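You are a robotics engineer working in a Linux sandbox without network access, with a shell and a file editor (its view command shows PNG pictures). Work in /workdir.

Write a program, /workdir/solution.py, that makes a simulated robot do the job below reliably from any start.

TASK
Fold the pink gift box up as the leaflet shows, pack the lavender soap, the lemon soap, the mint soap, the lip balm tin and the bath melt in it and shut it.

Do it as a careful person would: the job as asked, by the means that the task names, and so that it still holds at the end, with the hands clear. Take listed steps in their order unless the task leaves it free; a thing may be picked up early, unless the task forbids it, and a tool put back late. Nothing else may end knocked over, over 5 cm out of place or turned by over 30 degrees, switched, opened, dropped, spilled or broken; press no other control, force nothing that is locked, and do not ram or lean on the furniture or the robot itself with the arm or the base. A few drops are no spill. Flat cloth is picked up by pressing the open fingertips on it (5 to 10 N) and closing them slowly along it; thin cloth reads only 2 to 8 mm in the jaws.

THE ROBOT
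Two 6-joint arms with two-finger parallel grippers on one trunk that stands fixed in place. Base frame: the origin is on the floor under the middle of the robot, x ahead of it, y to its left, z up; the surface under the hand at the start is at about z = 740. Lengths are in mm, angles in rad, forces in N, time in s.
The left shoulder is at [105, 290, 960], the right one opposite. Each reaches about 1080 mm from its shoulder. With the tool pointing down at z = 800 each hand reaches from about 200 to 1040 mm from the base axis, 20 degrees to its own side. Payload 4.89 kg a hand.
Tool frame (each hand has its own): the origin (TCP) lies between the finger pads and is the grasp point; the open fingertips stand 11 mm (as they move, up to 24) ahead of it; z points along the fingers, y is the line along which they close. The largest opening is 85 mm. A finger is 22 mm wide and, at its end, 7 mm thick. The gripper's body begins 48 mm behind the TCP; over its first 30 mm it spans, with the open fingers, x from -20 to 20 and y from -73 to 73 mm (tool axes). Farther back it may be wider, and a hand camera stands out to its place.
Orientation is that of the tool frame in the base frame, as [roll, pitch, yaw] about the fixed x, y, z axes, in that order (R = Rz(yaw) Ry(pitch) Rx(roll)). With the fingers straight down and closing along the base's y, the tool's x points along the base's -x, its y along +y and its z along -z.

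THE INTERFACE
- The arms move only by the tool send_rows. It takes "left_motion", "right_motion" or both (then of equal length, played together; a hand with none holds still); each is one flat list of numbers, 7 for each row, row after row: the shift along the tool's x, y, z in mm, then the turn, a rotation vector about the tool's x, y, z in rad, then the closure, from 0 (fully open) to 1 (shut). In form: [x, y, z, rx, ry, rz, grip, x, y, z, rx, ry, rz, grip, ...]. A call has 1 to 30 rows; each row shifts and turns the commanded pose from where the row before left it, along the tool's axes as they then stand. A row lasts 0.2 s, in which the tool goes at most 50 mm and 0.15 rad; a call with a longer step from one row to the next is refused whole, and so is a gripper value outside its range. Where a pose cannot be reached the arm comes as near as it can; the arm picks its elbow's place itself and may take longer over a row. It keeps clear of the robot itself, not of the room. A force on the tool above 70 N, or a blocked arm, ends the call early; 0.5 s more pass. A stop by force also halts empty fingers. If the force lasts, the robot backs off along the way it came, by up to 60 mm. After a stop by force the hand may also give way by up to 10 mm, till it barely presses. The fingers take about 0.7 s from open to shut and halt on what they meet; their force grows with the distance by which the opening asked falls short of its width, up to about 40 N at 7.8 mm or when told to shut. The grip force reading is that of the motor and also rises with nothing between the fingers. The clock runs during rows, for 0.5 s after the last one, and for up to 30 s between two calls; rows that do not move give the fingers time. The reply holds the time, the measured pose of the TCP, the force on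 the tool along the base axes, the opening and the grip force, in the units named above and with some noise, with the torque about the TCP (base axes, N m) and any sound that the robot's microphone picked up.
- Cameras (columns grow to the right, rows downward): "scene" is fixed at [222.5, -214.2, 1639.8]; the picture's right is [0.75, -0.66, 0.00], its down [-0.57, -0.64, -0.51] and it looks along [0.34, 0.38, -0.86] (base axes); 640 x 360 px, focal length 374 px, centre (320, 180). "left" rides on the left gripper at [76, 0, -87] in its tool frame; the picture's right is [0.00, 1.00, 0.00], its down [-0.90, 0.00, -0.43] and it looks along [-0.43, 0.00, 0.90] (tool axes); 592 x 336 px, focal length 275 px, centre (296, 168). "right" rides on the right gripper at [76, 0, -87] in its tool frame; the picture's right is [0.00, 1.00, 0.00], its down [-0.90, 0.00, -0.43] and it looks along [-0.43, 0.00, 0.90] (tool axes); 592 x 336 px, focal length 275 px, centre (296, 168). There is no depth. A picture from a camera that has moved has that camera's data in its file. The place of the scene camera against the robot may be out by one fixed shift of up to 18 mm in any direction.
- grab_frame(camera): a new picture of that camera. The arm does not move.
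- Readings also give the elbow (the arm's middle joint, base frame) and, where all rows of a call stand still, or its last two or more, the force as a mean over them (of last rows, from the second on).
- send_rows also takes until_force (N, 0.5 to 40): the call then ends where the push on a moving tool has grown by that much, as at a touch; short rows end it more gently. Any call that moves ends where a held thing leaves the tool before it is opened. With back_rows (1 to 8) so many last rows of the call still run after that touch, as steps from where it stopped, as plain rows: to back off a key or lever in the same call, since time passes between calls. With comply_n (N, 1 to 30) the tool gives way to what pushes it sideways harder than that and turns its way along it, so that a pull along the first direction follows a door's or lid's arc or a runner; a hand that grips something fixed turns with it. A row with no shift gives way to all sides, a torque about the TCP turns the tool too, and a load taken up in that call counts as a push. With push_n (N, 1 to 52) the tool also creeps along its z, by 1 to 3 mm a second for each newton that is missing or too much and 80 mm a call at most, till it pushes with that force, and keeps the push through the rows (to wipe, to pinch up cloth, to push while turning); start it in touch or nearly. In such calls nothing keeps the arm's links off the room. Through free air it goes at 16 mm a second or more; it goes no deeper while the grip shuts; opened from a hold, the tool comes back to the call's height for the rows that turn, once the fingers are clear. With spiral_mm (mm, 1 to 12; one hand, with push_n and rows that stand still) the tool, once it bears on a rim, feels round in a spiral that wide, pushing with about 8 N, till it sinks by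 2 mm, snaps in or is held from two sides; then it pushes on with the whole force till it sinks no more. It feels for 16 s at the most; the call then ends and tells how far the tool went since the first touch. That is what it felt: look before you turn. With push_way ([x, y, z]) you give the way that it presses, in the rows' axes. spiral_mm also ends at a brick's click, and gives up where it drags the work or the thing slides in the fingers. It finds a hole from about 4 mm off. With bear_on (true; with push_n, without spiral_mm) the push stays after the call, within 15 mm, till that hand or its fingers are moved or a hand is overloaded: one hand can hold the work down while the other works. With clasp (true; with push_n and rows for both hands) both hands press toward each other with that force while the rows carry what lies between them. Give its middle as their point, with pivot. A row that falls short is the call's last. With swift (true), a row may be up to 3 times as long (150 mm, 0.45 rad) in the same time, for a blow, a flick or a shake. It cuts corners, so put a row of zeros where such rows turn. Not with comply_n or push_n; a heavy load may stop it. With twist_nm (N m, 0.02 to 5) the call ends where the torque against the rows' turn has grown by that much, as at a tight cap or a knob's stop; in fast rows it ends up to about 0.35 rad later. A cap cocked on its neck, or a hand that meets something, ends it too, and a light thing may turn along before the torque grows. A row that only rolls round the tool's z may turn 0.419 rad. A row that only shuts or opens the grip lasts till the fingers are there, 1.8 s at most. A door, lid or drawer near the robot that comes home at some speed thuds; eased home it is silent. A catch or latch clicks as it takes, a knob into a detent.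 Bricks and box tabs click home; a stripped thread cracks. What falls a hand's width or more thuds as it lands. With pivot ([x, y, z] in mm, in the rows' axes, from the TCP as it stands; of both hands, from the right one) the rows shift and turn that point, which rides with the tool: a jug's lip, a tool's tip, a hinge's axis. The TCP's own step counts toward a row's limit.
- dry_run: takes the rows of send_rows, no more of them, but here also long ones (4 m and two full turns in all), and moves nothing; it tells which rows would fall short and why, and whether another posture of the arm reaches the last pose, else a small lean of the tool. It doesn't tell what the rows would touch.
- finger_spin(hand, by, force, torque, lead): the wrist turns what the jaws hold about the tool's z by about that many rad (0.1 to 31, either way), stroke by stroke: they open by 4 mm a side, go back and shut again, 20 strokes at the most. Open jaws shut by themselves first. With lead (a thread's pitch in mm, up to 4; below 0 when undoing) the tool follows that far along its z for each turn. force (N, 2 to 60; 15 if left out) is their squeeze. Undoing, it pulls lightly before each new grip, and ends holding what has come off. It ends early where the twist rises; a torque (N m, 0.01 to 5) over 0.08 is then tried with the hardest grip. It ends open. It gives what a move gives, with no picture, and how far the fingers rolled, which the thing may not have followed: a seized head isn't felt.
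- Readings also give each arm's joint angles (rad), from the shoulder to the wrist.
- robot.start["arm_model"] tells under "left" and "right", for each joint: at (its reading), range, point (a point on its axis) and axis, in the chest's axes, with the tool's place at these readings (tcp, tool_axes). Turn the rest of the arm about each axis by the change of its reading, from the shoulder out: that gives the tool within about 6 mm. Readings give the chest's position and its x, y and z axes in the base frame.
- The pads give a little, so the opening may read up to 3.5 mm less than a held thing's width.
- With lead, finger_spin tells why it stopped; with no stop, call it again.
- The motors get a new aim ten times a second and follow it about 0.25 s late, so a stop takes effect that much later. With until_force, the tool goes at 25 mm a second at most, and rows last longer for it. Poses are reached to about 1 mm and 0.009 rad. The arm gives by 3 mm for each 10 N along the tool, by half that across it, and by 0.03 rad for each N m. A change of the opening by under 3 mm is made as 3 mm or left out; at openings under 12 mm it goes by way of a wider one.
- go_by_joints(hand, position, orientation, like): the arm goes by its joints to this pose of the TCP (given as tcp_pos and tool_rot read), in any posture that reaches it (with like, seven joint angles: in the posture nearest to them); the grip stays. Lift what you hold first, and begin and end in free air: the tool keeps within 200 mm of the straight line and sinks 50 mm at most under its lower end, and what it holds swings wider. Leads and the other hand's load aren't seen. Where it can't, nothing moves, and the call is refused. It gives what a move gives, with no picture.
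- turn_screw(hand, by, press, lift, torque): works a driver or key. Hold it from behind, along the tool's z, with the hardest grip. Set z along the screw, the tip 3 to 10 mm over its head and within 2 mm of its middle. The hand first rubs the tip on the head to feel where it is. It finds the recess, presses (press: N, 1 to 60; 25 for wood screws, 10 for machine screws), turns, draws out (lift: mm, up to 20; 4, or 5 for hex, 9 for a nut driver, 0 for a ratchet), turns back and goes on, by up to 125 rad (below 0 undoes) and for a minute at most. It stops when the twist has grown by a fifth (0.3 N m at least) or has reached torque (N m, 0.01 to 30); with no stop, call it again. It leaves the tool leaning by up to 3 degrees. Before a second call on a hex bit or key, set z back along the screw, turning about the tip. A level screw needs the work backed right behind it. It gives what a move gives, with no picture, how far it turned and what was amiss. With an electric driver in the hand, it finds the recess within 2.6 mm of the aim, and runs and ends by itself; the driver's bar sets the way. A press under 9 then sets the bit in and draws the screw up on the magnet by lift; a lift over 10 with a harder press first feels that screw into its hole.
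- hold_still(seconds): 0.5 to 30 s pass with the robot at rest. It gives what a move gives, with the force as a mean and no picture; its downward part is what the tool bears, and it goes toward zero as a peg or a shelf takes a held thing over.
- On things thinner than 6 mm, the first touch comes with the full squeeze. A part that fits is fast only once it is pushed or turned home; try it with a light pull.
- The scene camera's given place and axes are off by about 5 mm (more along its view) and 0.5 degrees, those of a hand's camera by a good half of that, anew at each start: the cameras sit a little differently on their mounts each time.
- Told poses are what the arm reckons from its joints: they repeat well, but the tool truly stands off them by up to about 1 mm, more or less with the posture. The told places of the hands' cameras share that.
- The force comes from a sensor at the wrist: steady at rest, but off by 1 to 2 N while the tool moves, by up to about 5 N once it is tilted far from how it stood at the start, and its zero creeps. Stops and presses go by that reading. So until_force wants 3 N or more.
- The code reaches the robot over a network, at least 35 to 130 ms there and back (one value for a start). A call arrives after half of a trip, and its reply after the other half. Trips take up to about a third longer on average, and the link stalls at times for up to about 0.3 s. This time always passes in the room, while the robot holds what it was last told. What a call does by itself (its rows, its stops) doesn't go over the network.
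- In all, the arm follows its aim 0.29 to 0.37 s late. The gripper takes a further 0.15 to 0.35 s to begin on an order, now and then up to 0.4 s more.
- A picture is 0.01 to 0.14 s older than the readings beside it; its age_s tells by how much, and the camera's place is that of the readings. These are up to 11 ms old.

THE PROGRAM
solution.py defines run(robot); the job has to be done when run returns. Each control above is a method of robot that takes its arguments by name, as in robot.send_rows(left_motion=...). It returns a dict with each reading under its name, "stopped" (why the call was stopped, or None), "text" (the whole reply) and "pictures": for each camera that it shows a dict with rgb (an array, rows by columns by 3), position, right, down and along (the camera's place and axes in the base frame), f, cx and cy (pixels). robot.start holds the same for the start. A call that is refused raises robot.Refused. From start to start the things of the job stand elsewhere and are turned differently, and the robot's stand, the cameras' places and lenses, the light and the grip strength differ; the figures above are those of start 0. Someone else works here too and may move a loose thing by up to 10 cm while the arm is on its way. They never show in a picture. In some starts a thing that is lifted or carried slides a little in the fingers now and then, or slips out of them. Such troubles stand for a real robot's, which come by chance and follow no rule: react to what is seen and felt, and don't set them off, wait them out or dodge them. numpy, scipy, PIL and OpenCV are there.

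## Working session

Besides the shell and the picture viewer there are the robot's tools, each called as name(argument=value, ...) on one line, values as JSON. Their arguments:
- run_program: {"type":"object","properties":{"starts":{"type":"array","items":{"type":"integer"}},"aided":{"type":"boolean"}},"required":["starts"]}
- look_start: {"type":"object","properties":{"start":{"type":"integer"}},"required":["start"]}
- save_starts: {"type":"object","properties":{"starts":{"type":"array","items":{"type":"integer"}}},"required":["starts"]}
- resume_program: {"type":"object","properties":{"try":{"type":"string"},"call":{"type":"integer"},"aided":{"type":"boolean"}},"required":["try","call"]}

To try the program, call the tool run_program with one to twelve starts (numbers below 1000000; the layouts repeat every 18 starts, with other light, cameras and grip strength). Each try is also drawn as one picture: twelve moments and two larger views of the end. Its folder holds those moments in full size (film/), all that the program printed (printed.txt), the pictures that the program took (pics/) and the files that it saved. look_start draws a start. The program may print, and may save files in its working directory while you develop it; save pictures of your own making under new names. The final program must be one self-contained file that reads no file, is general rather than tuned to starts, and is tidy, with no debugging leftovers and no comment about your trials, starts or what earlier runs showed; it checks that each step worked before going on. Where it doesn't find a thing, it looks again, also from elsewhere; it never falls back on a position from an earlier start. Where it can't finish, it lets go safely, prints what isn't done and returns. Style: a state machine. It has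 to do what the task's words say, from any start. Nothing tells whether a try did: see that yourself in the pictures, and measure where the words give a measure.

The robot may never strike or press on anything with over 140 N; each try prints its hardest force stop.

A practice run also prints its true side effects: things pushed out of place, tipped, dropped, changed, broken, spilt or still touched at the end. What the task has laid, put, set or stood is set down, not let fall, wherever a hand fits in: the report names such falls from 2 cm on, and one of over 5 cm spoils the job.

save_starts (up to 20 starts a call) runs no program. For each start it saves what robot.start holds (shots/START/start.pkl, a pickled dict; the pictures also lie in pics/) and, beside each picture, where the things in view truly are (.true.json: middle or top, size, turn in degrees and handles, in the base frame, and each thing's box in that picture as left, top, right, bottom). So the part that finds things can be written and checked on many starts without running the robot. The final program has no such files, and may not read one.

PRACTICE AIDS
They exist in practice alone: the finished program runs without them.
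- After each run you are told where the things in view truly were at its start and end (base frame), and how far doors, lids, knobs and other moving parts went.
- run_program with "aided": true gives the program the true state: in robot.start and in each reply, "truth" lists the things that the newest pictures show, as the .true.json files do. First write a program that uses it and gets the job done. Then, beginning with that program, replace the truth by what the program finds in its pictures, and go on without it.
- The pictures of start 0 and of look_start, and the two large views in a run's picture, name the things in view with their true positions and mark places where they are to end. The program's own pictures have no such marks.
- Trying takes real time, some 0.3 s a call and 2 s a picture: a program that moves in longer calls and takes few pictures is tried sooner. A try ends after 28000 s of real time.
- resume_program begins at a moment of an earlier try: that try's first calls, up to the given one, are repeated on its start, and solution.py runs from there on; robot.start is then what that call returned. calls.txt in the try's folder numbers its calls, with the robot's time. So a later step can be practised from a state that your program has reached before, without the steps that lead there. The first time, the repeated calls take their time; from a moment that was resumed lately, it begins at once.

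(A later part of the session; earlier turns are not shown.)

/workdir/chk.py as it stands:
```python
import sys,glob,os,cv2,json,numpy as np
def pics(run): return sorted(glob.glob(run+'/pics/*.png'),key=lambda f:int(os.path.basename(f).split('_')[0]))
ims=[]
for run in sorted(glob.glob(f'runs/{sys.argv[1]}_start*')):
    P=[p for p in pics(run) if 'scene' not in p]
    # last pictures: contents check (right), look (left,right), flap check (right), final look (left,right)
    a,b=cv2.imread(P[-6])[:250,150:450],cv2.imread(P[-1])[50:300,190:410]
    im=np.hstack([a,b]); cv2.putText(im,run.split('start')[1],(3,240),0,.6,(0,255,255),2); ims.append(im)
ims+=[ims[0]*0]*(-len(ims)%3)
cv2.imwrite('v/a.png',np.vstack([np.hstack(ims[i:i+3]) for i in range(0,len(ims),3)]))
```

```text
truly, at the start (base frame, mm): pink gift box middle [579.0, 308.0, 741.0], turned -38.0 degrees; lavender soap middle [619.0, -43.0, 753.0], turned 123.0 degrees; pink gift box inside top [580.0, 309.0, 743.0], turned -38.0 degrees; lemon soap middle [575.0, 26.0, 753.0], turned 123.0 degrees; mint soap middle [565.0, -77.0, 753.0], turned 123.0 degrees; lip balm tin middle [519.0, -8.0, 753.0], turned 123.0 degrees; bath melt middle [490.0, -78.0, 753.0], turned 123.0 degrees; white treat tray middle [544.0, -43.0, 747.0], turned 123.0 degrees; pink gift box right back ear middle [731.0, 316.0, 741.0], turned to 0.0 degrees (shut 90.0, open 0.0); pink gift box back wall middle [641.0, 387.0, 741.0], turned to -0.0 degrees (shut 90.0, open 0.0); pink gift box right lid wing middle [784.0, 400.0, 741.0], turned to 0.0 degrees (shut 90.0, open 0.0); pink gift box lid middle [700.0, 463.0, 741.0], turned to 0.0 degrees (shut 90.0, open 0.0); pink gift box right side middle [670.0, 237.0, 741.0],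 turned to 0.0 degrees (shut 90.0, open 0.0); pink gift box lid flap middle [756.0, 534.0, 741.0], turned to 0.0 degrees (shut 90.0, open 0.0); pink gift box left back ear middle [549.0, 458.0, 741.0], turned to 0.0 degrees (shut 90.0, open 0.0); pink gift box left lid wing middle [619.0, 530.0, 741.0], turned to 0.0 degrees (shut 90.0, open 0.0)
truly, at the end (base frame, mm): pink gift box right lid wing middle [472.0, 125.0, 771.0], turned to 97.4 degrees (shut 90.0, open 0.0); pink gift box left lid wing middle [412.0, 283.0, 771.0], turned to 97.8 degrees (shut 90.0, open 0.0); pink gift box right side middle [471.0, 117.0, 766.0], turned to 89.2 degrees (shut 90.0, open 0.0); pink gift box left side middle [406.0, 289.0, 766.0], turned to 89.5 degrees (shut 90.0, open 0.0); pink gift box lid middle [445.0, 205.0, 790.0], turned to 91.7 degrees (shut 90.0, open 0.0); pink gift box wall top middle [370.0, 177.0, 790.0], turned to 82.4 degrees (shut 90.0, open 0.0); pink gift box back wall middle [511.0, 230.0, 766.0], turned to 88.2 degrees (shut 90.0, open 0.0); pink gift box lid flap middle [377.0, 180.0, 770.0], turned to 88.1 degrees (shut 90.0, open 0.0); pink gift box inner wall middle [374.0, 178.0, 767.0], turned to 96.6 degrees (shut 90.0, open 0.0); pink gift box front wall middle [367.0, 176.0, 766.0], turned to 89.4 degrees (shut 90.0, open 0.0); white treat tray middle [544.0, -43.0, 747.0], turned 123.0 degrees
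truly, parts that move: pink gift box right back ear turns from 90 (shut) to 0 (open) degrees: 0 at the start, -72.8 to 160 on the way, 89.4 at the end; pink gift box back wall turns from 90 (shut) to 0 (open) degrees: -0 at the start, -0.3 to 90.5 on the way, 88.2 at the end; pink gift box right lid wing turns from 90 (shut) to 0 (open) degrees: 0 at the start, 0 to 172 on the way, 97.4 at the end; pink gift box lid turns from 90 (shut) to 0 (open) degrees: 0 at the start, 0 to 91.7 on the way, 91.7 at the end; pink gift box right side turns from 90 (shut) to 0 (open) degrees: 0 at the start, 0 to 159.1 on the way, 89.2 at the end; pink gift box lid flap turns from 90 (shut) to 0 (open) degrees: 0 at the start, 0 to 118.9 on the way, 88.1 at the end; pink gift box left back ear turns from 90 (shut) to 0 (open) degrees: 0 at the start, -75.5 to 164.4 on the way, 89.5 at the end; pink gift box left lid wing turns from 90 (shut) to 0 (open) degrees: 0 at the start, 0 to 172 on the way, 97.8 at the end
The box is folded, packed and shut.

start 2017: the program ran to its end; ended at 582 s after 288 calls; force stops 1, the hardest at 70 N; side effects: none; picture: runs/047_start2017/film.png
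truly, at the start (base frame, mm): pink gift box middle [439.0, 111.0, 741.0], turned -75.0 degrees; lavender soap middle [430.0, -253.0, 753.0], turned 78.0 degrees; pink gift box inside top [441.0, 111.0, 743.0], turned -75.0 degrees; lemon soap middle [448.0, -173.0, 753.0], turned 78.0 degrees; mint soap middle [367.0, -240.0, 753.0], turned 78.0 degrees; lip balm tin middle [383.0, -158.0, 753.0], turned 78.0 degrees; bath melt middle [313.0, -187.0, 753.0], turned 78.0 degrees; yellow towel middle [574.0, -474.0, 765.0], its own corners [[614.0, -414.0, 747.0], [674.0, -547.0, 757.0], [571.0, -516.0, 813.0], [490.0, -414.0, 747.0]], 30% lying open; small towel tub middle [600.0, -475.0, 762.0], turned -90.0 degrees; pink gift box right back ear middle [567.0, 26.0, 741.0], turned to 0.0 degrees (shut 90.0, open 0.0); pink gift box back wall middle [536.0, 138.0, 741.0], turned to -0.0 degrees (shut 90.0, open 0.0); pink gift box right lid wing middle [659.0, 62.0, 741.0], turned to 0.0 degrees (shut 90.0, open 0.0); pink gift box right side middle [470.0, -1.0, 741.0], turned to 0.0 degrees (shut 90.0, open 0.0); pink gift box lid middle [629.0, 163.0, 741.0], turned to 0.0 degrees (shut 90.0, open 0.0); pink gift box left back ear middle [505.0, 249.0, 741.0], turned to 0.0 degrees (shut 90.0, open 0.0); pink gift box lid flap middle [716.0, 187.0, 741.0], turned to 0.0 degrees (shut 90.0, open 0.0)
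truly, at the end (base frame, mm): pink gift box right lid wing middle [458.0, 83.0, 770.0], turned to 97.6 degrees (shut 90.0, open 0.0); pink gift box left lid wing middle [386.0, 236.0, 770.0], turned to 97.8 degrees (shut 90.0, open 0.0); pink gift box right side middle [458.0, 75.0, 766.0], turned to 89.3 degrees (shut 90.0, open 0.0); pink gift box left side middle [380.0, 241.0, 766.0], turned to 89.8 degrees (shut 90.0, open 0.0); pink gift box lid middle [425.0, 160.0, 788.0], turned to 92.5 degrees (shut 90.0, open 0.0); pink gift box wall top middle [352.0, 126.0, 790.0], turned to 89.1 degrees (shut 90.0, open 0.0); pink gift box back wall middle [489.0, 191.0, 766.0], turned to 88.4 degrees (shut 90.0, open 0.0); pink gift box lid flap middle [360.0, 130.0, 768.0], turned to 87.4 degrees (shut 90.0, open 0.0); pink gift box inner wall middle [356.0, 128.0, 766.0], turned to 90.1 degrees (shut 90.0, open 0.0); pink gift box front wall middle [349.0, 125.0, 766.0], turned to 89.4 degrees (shut 90.0, open 0.0); white treat tray middle [376.0, -201.0, 747.0], turned 78.0 degrees; gift box leaflet middle [875.0, 201.0, 873.0], turned -94.0 degrees
truly, parts that move: pink gift box right back ear turns from 90 (shut) to 0 (open) degrees: 0 at the start, -75.6 to 159.9 on the way, 89.5 at the end; pink gift box back wall turns from 90 (shut) to 0 (open) degrees: -0 at the start, -0 to 90.5 on the way, 88.4 at the end; pink gift box right lid wing turns from 90 (shut) to 0 (open) degrees: 0 at the start, 0 to 172 on the way, 97.6 at the end; pink gift box right side turns from 90 (shut) to 0 (open) degrees: 0 at the start, 0 to 160 on the way, 89.3 at the end; pink gift box lid turns from 90 (shut) to 0 (open) degrees: 0 at the start, 0 to 92.5 on the way, 92.5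 at the end; pink gift box left back ear turns from 90 (shut) to 0 (open) degrees: 0 at the start, -75.8 to 162.2 on the way, 89.5 at the end; pink gift box lid flap turns from 90 (shut) to 0 (open) degrees: 0 at the start, 0 to 120.4 on the way, 87.4 at the end; pink gift box left lid wing turns from 90 (shut) to 0 (open) degrees: 0 at the start, 0 to 172 on the way, 97.8 at the end
Setback while raising the first side: stopped in row 1 (left hand): the force on the tool passed its limit at 70 N (the readings are from after the stop).
The box is folded, packed and shut.

start 2018: the program ran to its end; ended at 577 s after 278 calls; force stops 0; side effects: none; picture: runs/047_start2018/film.png
truly, at the start (base frame, mm): pink gift box middle [477.0, 178.0, 741.0], turned -69.0 degrees; lavender soap middle [491.0, -245.0, 753.0], turned 95.0 degrees; pink gift box inside top [479.0, 178.0, 743.0], turned -69.0 degrees; lemon soap middle [484.0, -163.0, 753.0], turned 95.0 degrees; mint soap middle [427.0, -251.0, 753.0], turned 95.0 degrees; lip balm tin middle [418.0, -168.0, 753.0], turned 95.0 degrees; bath melt middle [360.0, -217.0, 753.0], turned 95.0 degrees; yellow towel middle [624.0, -524.0, 765.0], its own corners [[664.0, -465.0, 747.0], [724.0, -597.0, 757.0], [620.0, -567.0, 813.0], [540.0, -465.0, 747.0]], 30% lying open; small towel tub middle [650.0, -525.0, 762.0], turned -90.0 degrees; pink gift box right side middle [519.0, 70.0, 741.0], turned to 0.0 degrees (shut 90.0, open 0.0); pink gift box right back ear middle [613.0, 107.0, 741.0], turned to 0.0 degrees (shut 90.0, open 0.0); pink gift box back wall middle [571.0, 214.0, 741.0], turned to -0.0 degrees (shut 90.0, open 0.0); pink gift box right front ear middle [424.0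, 33.0, 741.0], turned to -0.0 degrees (shut 90.0, open 0.0); pink gift box right lid wing middle [701.0, 152.0, 741.0], turned to 0.0 degrees (shut 90.0, open 0.0); pink gift box front wall middle [383.0, 141.0, 741.0], turned to -0.0 degrees (shut 90.0, open 0.0); pink gift box lid middle [660.0, 249.0, 741.0], turned to 0.0 degrees (shut 90.0, open 0.0)
truly, at the end (base frame, mm): pink gift box left lid wing middle [414.0, 253.0, 769.0], turned to 97.7 degrees (shut 90.0, open 0.0); pink gift box right lid wing middle [472.0, 94.0, 769.0], turned to 97.6 degrees (shut 90.0, open 0.0); pink gift box left side middle [407.0, 258.0, 766.0], turned to 89.5 degrees (shut 90.0, open 0.0); pink gift box right side middle [470.0, 86.0, 766.0], turned to 89.5 degrees (shut 90.0, open 0.0); pink gift box lid middle [445.0, 174.0, 788.0], turned to 93.9 degrees (shut 90.0, open 0.0); pink gift box wall top middle [369.0, 147.0, 790.0], turned to 87.9 degrees (shut 90.0, open 0.0); pink gift box back wall middle [512.0, 198.0, 766.0], turned to 87.5 degrees (shut 90.0, open 0.0); pink gift box lid flap middle [377.0, 149.0, 766.0], turned to 85.8 degrees (shut 90.0, open 0.0); pink gift box inner wall middle [373.0, 148.0, 766.0], turned to 91.2 degrees (shut 90.0, open 0.0); pink gift box front wall middle [366.0, 145.0, 766.0], turned to 89.4 degrees (shut 90.0, open 0.0); white treat tray middle [424.0, -211.0, 747.0], turned 95.0 degrees; gift box leaflet middle [914.0, 160.0, 873.0], turned -93.0 degrees
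truly, parts that move: pink gift box right side turns from 90 (shut) to 0 (open) degrees: 0 at the start, 0 to 159.9 on the way, 89.5 at the end; pink gift box right back ear turns from 90 (shut) to 0 (open) degrees: 0 at the start, -75.3 to 159.5 on the way, 89.5 at the end; pink gift box back wall turns from 90 (shut) to 0 (open) degrees: -0 at the start, -0.4 to 90.5 on the way, 87.5 at the end; pink gift box right front ear turns from 90 (shut) to 0 (open) degrees: -0 at the start, -75.4 to 160.3 on the way, 89.6 at the end; pink gift box right lid wing turns from 90 (shut) to 0 (open) degrees: 0 at the start, 0 to 172 on the way, 97.6 at the end; pink gift box front wall turns from 90 (shut) to 0 (open) degrees: -0 at the start, -0.1 to 90.6 on the way, 89.4 at the end; pink gift box lid turns from 90 (shut) to 0 (open) degrees: 0 at the start, 0 to 93.9 on the way, 93.9 at the end; pink gift box left back ear turns from 90 (shut) to 0 (open) degrees: 0 at the start, -74.1 to 163.9 on the way, 89.4 at the end
The box is folded, packed and shut.

start 2019: the program ran to its end; ended at 733 s after 375 calls; force stops 0; side effects: none; picture: runs/047_start2019/film.png
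truly, at the start (base frame, mm): pink gift box middle [440.0, 227.0, 741.0], turned -44.0 degrees; lavender soap middle [401.0, -226.0, 753.0], turned -14.0 degrees; pink gift box inside top [441.0, 229.0, 743.0], turned -44.0 degrees; lemon soap middle [481.0, -245.0, 753.0], turned -14.0 degrees; mint soap middle [416.0, -163.0, 753.0], turned -14.0 degrees; lip balm tin middle [497.0, -181.0, 753.0], turned -14.0 degrees; bath melt middle [470.0, -111.0, 753.0], turned -14.0 degrees; white treat tray middle [455.0, -173.0, 747.0], turned -14.0 degrees; gift box leaflet middle [880.0, 200.0, 873.0], turned -87.0 degrees; pink gift box right back ear middle [593.0, 220.0, 741.0], turned to 0.0 degrees (shut 90.0, open 0.0); pink gift box right lid wing middle [654.0, 299.0, 741.0], turned to 0.0 degrees (shut 90.0, open 0.0); yellow towel middle [574.0, -474.0, 765.0], its own corners [[614.0, -415.0, 747.0], [674.0, -547.0, 757.0], [570.0, -517.0, 813.0], [490.0, -415.0, 747.0]], 30% lying open; pink gift box right side middle [524.0, 148.0, 741.0], turned to 0.0 degrees (shut 90.0, open 0.0); small towel tub middle [600.0, -475.0, 762.0], turned -90.0 degrees; pink gift box back wall middle [510.0, 300.0, 741.0], turned to -0.0 degrees (shut 90.0, open 0.0); pink gift box lid middle [576.0, 370.0, 741.0], turned to 0.0 degrees (shut 90.0, open 0.0)
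truly, at the end (base frame, mm): pink gift box left lid wing middle [403.0, 236.0, 771.0], turned to 97.9 degrees (shut 90.0, open 0.0); pink gift box right lid wing middle [514.0, 108.0, 771.0], turned to 97.7 degrees (shut 90.0, open 0.0); pink gift box left side middle [395.0, 238.0, 766.0], turned to 90.1 degrees (shut 90.0, open 0.0); pink gift box right side middle [516.0, 100.0, 766.0], turned to 89.3 degrees (shut 90.0, open 0.0); pink gift box lid middle [461.0, 174.0, 789.0], turned to 92.6 degrees (shut 90.0, open 0.0); pink gift box wall top middle [400.0, 121.0, 790.0], turned to 88.9 degrees (shut 90.0, open 0.0); pink gift box back wall middle [514.0, 221.0, 766.0], turned to 87.4 degrees (shut 90.0, open 0.0); pink gift box lid flap middle [406.0, 126.0, 770.0], turned to 87.0 degrees (shut 90.0, open 0.0); pink gift box inner wall middle [403.0, 123.0, 766.0], turned to 90.2 degrees (shut 90.0, open 0.0); pink gift box front wall middle [398.0, 119.0, 766.0], turned to 89.4 degrees (shut 90.0, open 0.0); gift box leaflet middle [880.0, 200.0, 873.0], turned -87.0 degrees; white treat tray middle [456.0, -170.0, 747.0], turned -14.0 degrees
truly, parts that move: pink gift box right back ear turns from 90 (shut) to 0 (open) degrees: 0 at the start, -75.4 to 160.5 on the way, 89.4 at the end; pink gift box right lid wing turns from 90 (shut) to 0 (open) degrees: 0 at the start, 0 to 172 on the way, 97.7 at the end; pink gift box right side turns from 90 (shut) to 0 (open) degrees: 0 at the start, 0 to 159.9 on the way, 89.3 at the end; pink gift box back wall turns from 90 (shut) to 0 (open) degrees: -0 at the start, -0.2 to 90.5 on the way, 87.4 at the end; pink gift box lid turns from 90 (shut) to 0 (open) degrees: 0 at the start, 0 to 92.6 on the way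, 92.6 at the end; pink gift box left back ear turns from 90 (shut) to 0 (open) degrees: 0 at the start, -75.4 to 162.7 on the way, 89.4 at the end; pink gift box left lid wing turns from 90 (shut) to 0 (open) degrees: 0 at the start, 0 to 172 on the way, 97.9 at the end; pink gift box left side turns from 90 (shut) to 0 (open) degrees: 0 at the start, 0 to 159.9 on the way, 90.1 at the end
Setback while packing the things: the lemon soap is not in the fingers.
Setback while packing the things: the lemon soap is not in the fingers.
Setback while packing the things: the lemon soap lay too close to something and had to be moved first.
Setback while packing the things: stopped in row 5 (right hand): the held thing left the tool.
Setback while packing the things: the bath melt is not in the fingers.
The box is folded, packed and shut.

start 30020: the program ran to its end; ended at 640 s after 289 calls; force stops 0; side effects: none; picture: runs/047_start30020/film.png
truly, at the start (base frame, mm): pink gift box middle [480.0, 222.0, 741.0], turned -107.0 degrees; lavender soap middle [339.0, -41.0, 753.0], turned -75.0 degrees; pink gift box inside top [482.0, 222.0, 743.0], turned -107.0 degrees; lemon soap middle [361.0, -120.0, 753.0], turned -75.0 degrees; mint soap middle [401.0, -24.0, 753.0], turned -75.0 degrees; lip balm tin middle [425.0, -103.0, 753.0], turned -75.0 degrees; bath melt middle [473.0, -45.0, 753.0], turned -75.0 degrees; pink gift box left lid wing middle [702.0, 263.0, 741.0], turned to 0.0 degrees (shut 90.0, open 0.0); pink gift box left back ear middle [611.0, 302.0, 741.0], turned to 0.0 degrees (shut 90.0, open 0.0); pink gift box lid middle [668.0, 163.0, 741.0], turned to 0.0 degrees (shut 90.0, open 0.0); pink gift box back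 wall middle [577.0, 192.0, 741.0], turned to -0.0 degrees (shut 90.0, open 0.0); pink gift box left side middle [515.0, 333.0, 741.0], turned to 0.0 degrees (shut 90.0, open 0.0); pink gift box lid flap middle [754.0, 136.0, 741.0], turned to 0.0 degrees (shut 90.0, open 0.0); gift box leaflet middle [932.0, 242.0, 873.0], turned -90.0 degrees; pink gift box right lid wing middle [639.0, 62.0, 741.0], turned to 0.0 degrees (shut 90.0, open 0.0); white treat tray middle [412.0, -62.0, 747.0], turned -75.0 degrees
truly, at the end (base frame, mm): pink gift box left lid wing middle [412.0, 281.0, 771.0], turned to 98.1 degrees (shut 90.0, open 0.0); pink gift box right lid wing middle [471.0, 123.0, 771.0], turned to 98.1 degrees (shut 90.0, open 0.0); pink gift box left side middle [405.0, 286.0, 766.0], turned to 89.8 degrees (shut 90.0, open 0.0); pink gift box right side middle [470.0, 114.0, 766.0], turned to 89.2 degrees (shut 90.0, open 0.0); pink gift box lid middle [444.0, 203.0, 789.0], turned to 92.6 degrees (shut 90.0, open 0.0); pink gift box wall top middle [369.0, 175.0, 790.0], turned to 87.8 degrees (shut 90.0, open 0.0); pink gift box back wall middle [510.0, 228.0, 766.0], turned to 87.4 degrees (shut 90.0, open 0.0); pink gift box lid flap middle [376.0, 177.0, 770.0], turned to 87.0 degrees (shut 90.0, open 0.0); pink gift box inner wall middle [372.0, 176.0, 766.0], turned to 91.4 degrees (shut 90.0, open 0.0); pink gift box front wall middle [366.0, 173.0, 766.0], turned to 89.4 degrees (shut 90.0, open 0.0); white treat tray middle [412.0, -62.0, 747.0], turned -75.0 degrees
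truly, parts that move: pink gift box left lid wing turns from 90 (shut) to 0 (open) degrees: 0 at the start, 0 to 172 on the way, 98.1 at the end; pink gift box left back ear turns from 90 (shut) to 0 (open) degrees: 0 at the start, -73.5 to 161.8 on the way, 89.4 at the end; pink gift box lid turns from 90 (shut) to 0 (open) degrees: 0 at the start, 0 to 92.6 on the way, 92.6 at the end; pink gift box back wall turns from 90 (shut) to 0 (open) degrees: -0 at the start, -0 to 90.5 on the way, 87.4 at the end; pink gift box left side turns from 90 (shut) to 0 (open) degrees: 0 at the start, 0 to 159.3 on the way, 89.8 at the end; pink gift box lid flap turns from 90 (shut) to 0 (open) degrees: 0 at the start, 0 to 117.5 on the way, 87 at the end; pink gift box right lid wing turns from 90 (shut) to 0 (open) degrees: 0 at the start, 0 to 172 on the way, 98.1 at the end; pink gift box left front ear turns from 90 (shut) to 0 (open) degrees: -0 at the start, -73.6 to 161.9 on the way, 89.6 at the end
The box is folded, packed and shut.

start 30023: the program ran to its end; ended at 576 s after 279 calls; force stops 0; side effects: none; picture: runs/047_start30023/film.png
truly, at the start (base frame, mm): pink gift box middle [464.0, 258.0, 741.0], turned -29.0 degrees; lavender soap middle [519.0, -265.0, 753.0], turned 62.0 degrees; pink gift box inside top [465.0, 260.0, 743.0], turned -29.0 degrees; lemon soap middle [558.0, -193.0, 753.0], turned 62.0 degrees; mint soap middle [463.0, -236.0, 753.0], turned 62.0 degrees; lip balm tin middle [500.0, -161.0, 753.0], turned 62.0 degrees; bath melt middle [425.0, -170.0, 753.0], turned 62.0 degrees; white treat tray middle [481.0, -200.0, 747.0], turned 62.0 degrees; yellow towel middle [574.0, -474.0, 765.0],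 its own corners [[614.0, -414.0, 747.0], [674.0, -547.0, 757.0], [571.0, -516.0, 813.0], [490.0, -414.0, 747.0]], 30% lying open; pink gift box right front ear middle [516.0, 113.0, 741.0], turned to -0.0 degrees (shut 90.0, open 0.0); pink gift box right side middle [566.0, 202.0, 741.0], turned to 0.0 degrees (shut 90.0, open 0.0); small towel tub middle [600.0, -475.0, 762.0], turned -90.0 degrees; pink gift box front wall middle [416.0, 170.0, 741.0], turned to -0.0 degrees (shut 90.0, open 0.0); pink gift box wall top middle [402.0, 146.0, 741.0], turned to -0.0 degrees (shut 90.0, open 0.0); pink gift box inner wall middle [389.0, 122.0, 741.0], turned to 0.0 degrees (shut 90.0, open 0.0); pink gift box right back ear middle [614.0, 290.0, 741.0], turned to 0.0 degrees (shut 90.0, open 0.0)
truly, at the end (base frame, mm): pink gift box left lid wing middle [411.0, 222.0, 770.0], turned to 97.9 degrees (shut 90.0, open 0.0); pink gift box right lid wing middle [521.0, 93.0, 770.0], turned to 97.6 degrees (shut 90.0, open 0.0); pink gift box left side middle [404.0, 225.0, 766.0], turned to 90.3 degrees (shut 90.0, open 0.0); pink gift box right side middle [523.0, 85.0, 766.0], turned to 89.3 degrees (shut 90.0, open 0.0); pink gift box lid middle [468.0, 159.0, 788.0], turned to 92.8 degrees (shut 90.0, open 0.0); pink gift box wall top middle [407.0, 107.0, 790.0], turned to 87.7 degrees (shut 90.0, open 0.0); pink gift box back wall middle [522.0, 205.0, 766.0], turned to 88.2 degrees (shut 90.0, open 0.0); pink gift box lid flap middle [413.0, 112.0, 767.0], turned to 87.0 degrees (shut 90.0, open 0.0); pink gift box inner wall middle [410.0, 110.0, 766.0], turned to 91.4 degrees (shut 90.0, open 0.0); pink gift box front wall middle [405.0, 105.0, 766.0],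 turned to 89.4 degrees (shut 90.0, open 0.0); gift box leaflet middle [878.0, 166.0, 873.0], turned -93.0 degrees; white treat tray middle [481.0, -200.0, 747.0], turned 62.0 degrees
truly, parts that move: pink gift box right front ear turns from 90 (shut) to 0 (open) degrees: -0 at the start, -73.1 to 161.3 on the way, 89.6 at the end; pink gift box right side turns from 90 (shut) to 0 (open) degrees: 0 at the start, 0 to 159.2 on the way, 89.3 at the end; pink gift box front wall turns from 90 (shut) to 0 (open) degrees: -0 at the start, -0.1 to 90.6 on the way, 89.4 at the end; pink gift box wall top turns from 90 (shut) to 0 (open) degrees: -0 at the start, -0 to 88 on the way, 87.7 at the end; pink gift box inner wall turns from 90 (shut) to 0 (open) degrees: 0 at the start, 0 to 127.5 on the way, 91.4 at the end; pink gift box right back ear turns from 90 (shut) to 0 (open) degrees: 0 at the start, -73.1 to 161 on the way, 89.4 at the end; pink gift box back wall turns from 90 (shut) to 0 (open) degrees: -0 at the start, -0.2 to 90.5 on the way, 88.2 at the end; pink gift box lid turns from 90 (shut) to 0 (open) degrees: 0 at the start, 0 to 92.8 on the way, 92.8 at the end
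The box is folded, packed and shut.

start 30026: the program ran to its end; ended at 661 s after 326 calls; force stops 0; side effects: none; picture: runs/047_start30026/film.png
truly, at the start (base frame, mm): pink gift box middle [477.0, 178.0, 741.0], turned -69.0 degrees; lavender soap middle [491.0, -245.0, 753.0], turned 95.0 degrees; pink gift box inside top [479.0, 178.0, 743.0], turned -69.0 degrees; lemon soap middle [484.0, -163.0, 753.0], turned 95.0 degrees; mint soap middle [427.0, -251.0, 753.0], turned 95.0 degrees; lip balm tin middle [418.0, -168.0, 753.0], turned 95.0 degrees; bath melt middle [360.0, -217.0, 753.0], turned 95.0 degrees; yellow towel middle [624.0, -524.0, 765.0], its own corners [[664.0, -465.0, 747.0], [724.0, -597.0, 757.0], [620.0, -567.0, 813.0], [540.0, -465.0, 747.0]], 30% lying open; pink gift box right side middle [519.0, 70.0, 741.0], turned to 0.0 degrees (shut 90.0, open 0.0); pink gift box right back ear middle [613.0, 107.0, 741.0], turned to 0.0 degrees (shut 90.0, open 0.0); small towel tub middle [650.0, -525.0, 762.0], turned -90.0 degrees; pink gift box back wall middle [571.0, 214.0, 741.0], turned to -0.0 degrees (shut 90.0, open 0.0); pink gift box right front ear middle [424.0, 33.0, 741.0], turned to -0.0 degrees (shut 90.0, open 0.0); pink gift box right lid wing middle [701.0, 152.0, 741.0], turned to 0.0 degrees (shut 90.0, open 0.0); pink gift box front wall middle [383.0, 141.0, 741.0], turned to -0.0 degrees (shut 90.0, open 0.0); pink gift box lid middle [660.0, 249.0, 741.0], turned to 0.0 degrees (shut 90.0, open 0.0)
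truly, at the end (base frame, mm): pink gift box left lid wing middle [450.0, 252.0, 769.0], turned to 97.9 degrees (shut 90.0, open 0.0); pink gift box right lid wing middle [514.0, 96.0, 769.0], turned to 97.6 degrees (shut 90.0, open 0.0); pink gift box left side middle [444.0, 257.0, 766.0], turned to 89.9 degrees (shut 90.0, open 0.0); pink gift box right side middle [513.0, 88.0, 766.0], turned to 89.4 degrees (shut 90.0, open 0.0); pink gift box lid middle [484.0, 175.0, 788.0], turned to 92.9 degrees (shut 90.0, open 0.0); pink gift box wall top middle [410.0, 145.0, 790.0], turned to 87.8 degrees (shut 90.0, open 0.0); pink gift box back wall middle [550.0, 202.0, 766.0], turned to 88.6 degrees (shut 90.0, open 0.0); pink gift box lid flap middle [417.0, 148.0, 766.0], turned to 87.0 degrees (shut 90.0, open 0.0); pink gift box inner wall middle [414.0, 146.0, 766.0], turned to 91.4 degrees (shut 90.0, open 0.0); pink gift box front wall middle [407.0, 144.0, 766.0], turned to 89.4 degrees (shut 90.0, open 0.0); white treat tray middle [424.0, -211.0, 747.0], turned 95.0 degrees; gift box leaflet middle [914.0, 160.0, 873.0], turned -93.0 degrees
truly, parts that move: pink gift box right side turns from 90 (shut) to 0 (open) degrees: 0 at the start, 0 to 159.9 on the way, 89.4 at the end; pink gift box right back ear turns from 90 (shut) to 0 (open) degrees: 0 at the start, -75.5 to 161.8 on the way, 89.5 at the end; pink gift box back wall turns from 90 (shut) to 0 (open) degrees: -0 at the start, -0.1 to 90.5 on the way, 88.6 at the end; pink gift box right front ear turns from 90 (shut) to 0 (open) degrees: -0 at the start, -75.6 to 161.9 on the way, 89.6 at the end; pink gift box right lid wing turns from 90 (shut) to 0 (open) degrees: 0 at the start, 0 to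 172 on the way, 97.6 at the end; pink gift box front wall turns from 90 (shut) to 0 (open) degrees: -0 at the start, -0 to 90.6 on the way, 89.4 at the end; pink gift box lid turns from 90 (shut) to 0 (open) degrees: 0 at the start, 0 to 92.9 on the way, 92.9 at the end; pink gift box left back ear turns from 90 (shut) to 0 (open) degrees: 0 at the start, -76.2 to 162.8 on the way, 89.5 at the end
Setback while packing the things: stopped in row 5 (right hand): the held thing left the tool.
Setback while packing the things: stopped in row 12 (right hand): the held thing left the tool.
Setback while packing the things: stopped in row 7 (right hand): the held thing left the tool.
The box is folded, packed and shut.

start 30029: the program ran to its end; ended at 586 s after 280 calls; force stops 0; side effects: none; picture: runs/047_start30029/film.png
truly, at the start (base frame, mm): pink gift box middle [490.0, 186.0, 741.0], turned -117.0 degrees; lavender soap middle [560.0, -41.0, 753.0], turned -139.0 degrees; pink gift box inside top [492.0, 185.0, 743.0], turned -117.0 degrees; lemon soap middle [498.0, -95.0, 753.0], turned -139.0 degrees; mint soap middle [602.0, -89.0, 753.0], turned -139.0 degrees; lip balm tin middle [541.0, -145.0, 753.0], turned -139.0 degrees; bath melt middle [614.0, -163.0, 753.0], turned -139.0 degrees; pink gift box left back ear middle [632.0, 244.0, 741.0], turned to 0.0 degrees (shut 90.0, open 0.0); pink gift box left lid wing middle [715.0, 190.0, 741.0], turned to 0.0 degrees (shut 90.0, open 0.0); pink gift box back wall middle [580.0, 141.0, 741.0], turned to -0.0 degrees (shut 90.0, open 0.0); pink gift box lid middle [665.0, 98.0, 741.0], turned to 0.0 degrees (shut 90.0, open 0.0); pink gift box left side middle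 [542.0, 289.0, 741.0], turned to 0.0 degrees (shut 90.0, open 0.0); pink gift box lid flap middle [747.0, 57.0, 741.0], turned to 0.0 degrees (shut 90.0, open 0.0); yellow towel middle [674.0, -474.0, 765.0], its own corners [[714.0, -414.0, 747.0], [774.0, -547.0, 757.0], [671.0, -516.0, 813.0], [590.0, -414.0, 747.0]], 30% lying open; white treat tray middle [572.0, -115.0, 747.0], turned -139.0 degrees; gift box leaflet middle [962.0, 171.0, 873.0], turned -95.0 degrees
truly, at the end (base frame, mm): pink gift box left lid wing middle [474.0, 301.0, 771.0], turned to 97.8 degrees (shut 90.0, open 0.0); pink gift box right lid wing middle [506.0, 135.0, 771.0], turned to 97.6 degrees (shut 90.0, open 0.0); pink gift box left side middle [469.0, 308.0, 766.0], turned to 89.6 degrees (shut 90.0, open 0.0); pink gift box right side middle [504.0, 127.0, 766.0], turned to 89.2 degrees (shut 90.0, open 0.0); pink gift box lid middle [493.0, 219.0, 789.0], turned to 91.9 degrees (shut 90.0, open 0.0); pink gift box wall top middle [414.0, 204.0, 790.0], turned to 86.0 degrees (shut 90.0, open 0.0); pink gift box back wall middle [562.0, 232.0, 766.0], turned to 88.3 degrees (shut 90.0, open 0.0); pink gift box lid flap middle [422.0, 205.0, 769.0], turned to 87.9 degrees (shut 90.0, open 0.0); pink gift box inner wall middle [418.0, 205.0, 766.0], turned to 93.1 degrees (shut 90.0, open 0.0); pink gift box front wall middle [411.0, 203.0, 766.0], turned to 89.4 degrees (shut 90.0, open 0.0); white treat tray middle [571.0, -116.0, 747.0], turned -138.0 degrees; gift box leaflet middle [962.0, 171.0, 873.0], turned -95.0 degrees
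truly, parts that move: pink gift box left back ear turns from 90 (shut) to 0 (open) degrees: 0 at the start, -72.8 to 163.1 on the way, 89.5 at the end; pink gift box left lid wing turns from 90 (shut) to 0 (open) degrees: 0 at the start, 0 to 172 on the way, 97.8 at the end; pink gift box back wall turns from 90 (shut) to 0 (open) degrees: -0 at the start, -0.2 to 90.5 on the way, 88.3 at the end; pink gift box lid turns from 90 (shut) to 0 (open) degrees: 0 at the start, 0 to 91.9 on the way, 91.9 at the end; pink gift box left side turns from 90 (shut) to 0 (open) degrees: 0 at the start, 0 to 159.1 on the way, 89.6 at the end; pink gift box lid flap turns from 90 (shut) to 0 (open) degrees: 0 at the start, 0 to 118.1 on the way, 87.9 at the end; pink gift box left front ear turns from 90 (shut) to 0 (open) degrees: -0 at the start, -72.9 to 162.8 on the way, 89.6 at the end; pink gift box front wall turns from 90 (shut) to 0 (open) degrees: -0 at the start, -0.1 to 90.6 on the way, 89.4 at the end
The box is folded, packed and shut.

start 30032: the program ran to its end; ended at 583 s after 280 calls; force stops 0; side effects: none; picture: runs/047_start30032/film.png
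truly, at the start (base frame, mm): pink gift box middle [532.0, 132.0, 741.0], turned -97.0 degrees; lavender soap middle [644.0, -142.0, 753.0], turned 147.0 degrees; pink gift box inside top [533.0, 132.0, 743.0], turned -97.0 degrees; lemon soap middle [575.0, -98.0, 753.0], turned 147.0 degrees; mint soap middle [610.0, -196.0, 753.0], turned 147.0 degrees; lip balm tin middle [539.0, -153.0, 753.0], turned 147.0 degrees; bath melt middle [541.0, -228.0, 753.0], turned 147.0 degrees; pink gift box left back ear middle [644.0, 235.0, 741.0], turned to 0.0 degrees (shut 90.0, open 0.0); pink gift box left side middle [545.0, 247.0, 741.0], turned to 0.0 degrees (shut 90.0, open 0.0); white treat tray middle [576.0, -174.0, 747.0], turned 147.0 degrees; pink gift box back wall middle [632.0, 120.0, 741.0], turned to -0.0 degrees (shut 90.0, open 0.0); pink gift box left lid wing middle [742.0, 213.0, 741.0], turned to 0.0 degrees (shut 90.0, open 0.0); pink gift box lid middle [726.0, 109.0, 741.0], turned to 0.0 degrees (shut 90.0, open 0.0); pink gift box left front ear middle [443.0, 258.0, 741.0], turned to -0.0 degrees (shut 90.0, open 0.0); pink gift box front wall middle [431.0, 143.0, 741.0], turned to -0.0 degrees (shut 90.0, open 0.0); pink gift box right back ear middle [618.0, 5.0, 741.0], turned to 0.0 degrees (shut 90.0, open 0.0)
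truly, at the end (base frame, mm): pink gift box right lid wing middle [533.0, 96.0, 771.0], turned to 97.9 degrees (shut 90.0, open 0.0); pink gift box left lid wing middle [474.0, 255.0, 771.0], turned to 97.8 degrees (shut 90.0, open 0.0); pink gift box right side middle [532.0, 88.0, 766.0], turned to 89.1 degrees (shut 90.0, open 0.0); pink gift box left side middle [468.0, 260.0, 766.0], turned to 89.1 degrees (shut 90.0, open 0.0); pink gift box lid middle [506.0, 177.0, 790.0], turned to 91.7 degrees (shut 90.0, open 0.0); pink gift box wall top middle [431.0, 149.0, 790.0], turned to 87.9 degrees (shut 90.0, open 0.0); pink gift box back wall middle [573.0, 201.0, 766.0], turned to 88.2 degrees (shut 90.0, open 0.0); pink gift box lid flap middle [439.0, 151.0, 770.0], turned to 88.1 degrees (shut 90.0, open 0.0); pink gift box inner wall middle [435.0, 150.0, 766.0], turned to 91.3 degrees (shut 90.0, open 0.0); pink gift box front wall middle [428.0, 147.0, 766.0], turned to 89.4 degrees (shut 90.0, open 0.0); white treat tray middle [576.0, -174.0, 747.0], turned 147.0 degrees; gift box leaflet middle [959.0, 166.0, 873.0], turned -100.0 degrees
truly, parts that move: pink gift box left back ear turns from 90 (shut) to 0 (open) degrees: 0 at the start, -73.4 to 164.7 on the way, 89.4 at the end; pink gift box left side turns from 90 (shut) to 0 (open) degrees: 0 at the start, 0 to 159.3 on the way, 89.1 at the end; pink gift box back wall turns from 90 (shut) to 0 (open) degrees: -0 at the start, -0.9 to 90.5 on the way, 88.2 at the end; pink gift box left lid wing turns from 90 (shut) to 0 (open) degrees: 0 at the start, 0 to 172 on the way, 97.8 at the end; pink gift box lid turns from 90 (shut) to 0 (open) degrees: 0 at the start, 0 to 91.7 on the way, 91.7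 at the end; pink gift box left front ear turns from 90 (shut) to 0 (open) degrees: -0 at the start, -73.5 to 165 on the way, 89.6 at the end; pink gift box front wall turns from 90 (shut) to 0 (open) degrees: -0 at the start, -0 to 90.5 on the way, 89.4 at the end; pink gift box right back ear turns from 90 (shut) to 0 (open) degrees: 0 at the start, -75.5 to 158.9 on the way, 89.4 at the end
The box is folded, packed and shut.
```

```bash
cd /workdir && cmp solution.py final_044.py && echo "solution.py = tested build" && for d in runs/047_*; do cmp -s $d/solution.py solution.py || echo "differs: $d"; done; python3 chk.py 047; grep -c Setback runs/044_*/printed.txt runs/047_*/printed.txt | grep -v ':0'
```

```text
solution.py = tested build
runs/044_start2002/printed.txt:1
runs/044_start2005/printed.txt:1
runs/044_start2012/printed.txt:2
runs/047_start2014/printed.txt:2
runs/047_start2015/printed.txt:1
runs/047_start2017/printed.txt:1
runs/047_start2019/printed.txt:5
runs/047_start30026/printed.txt:3
```

View /workdir/v/a.png

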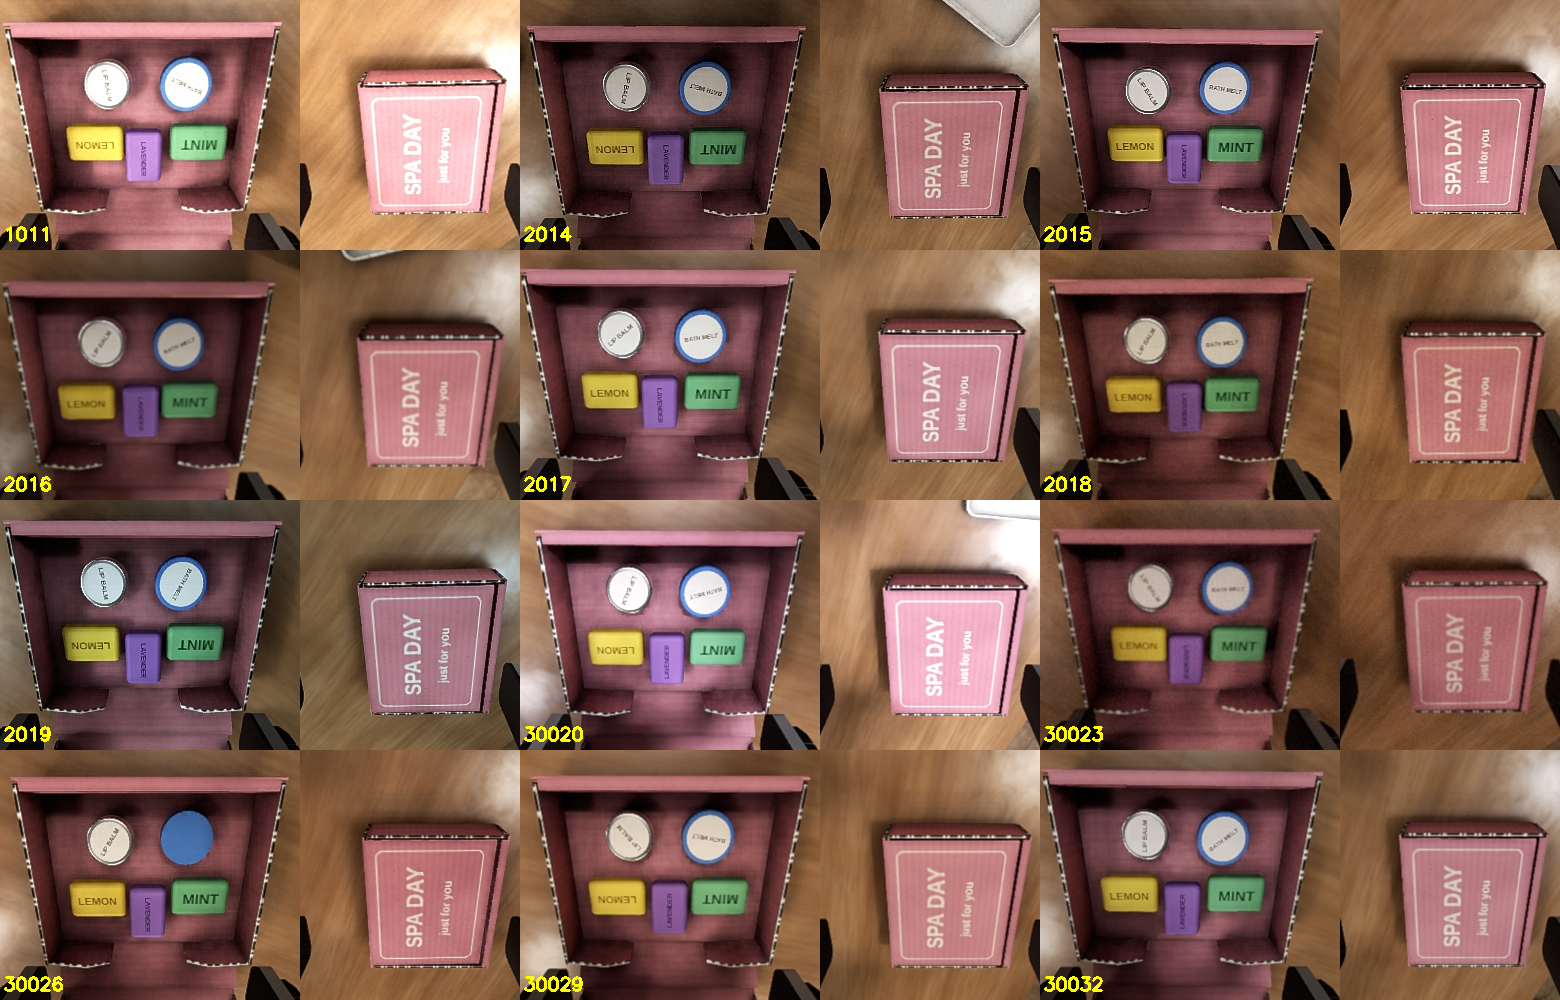

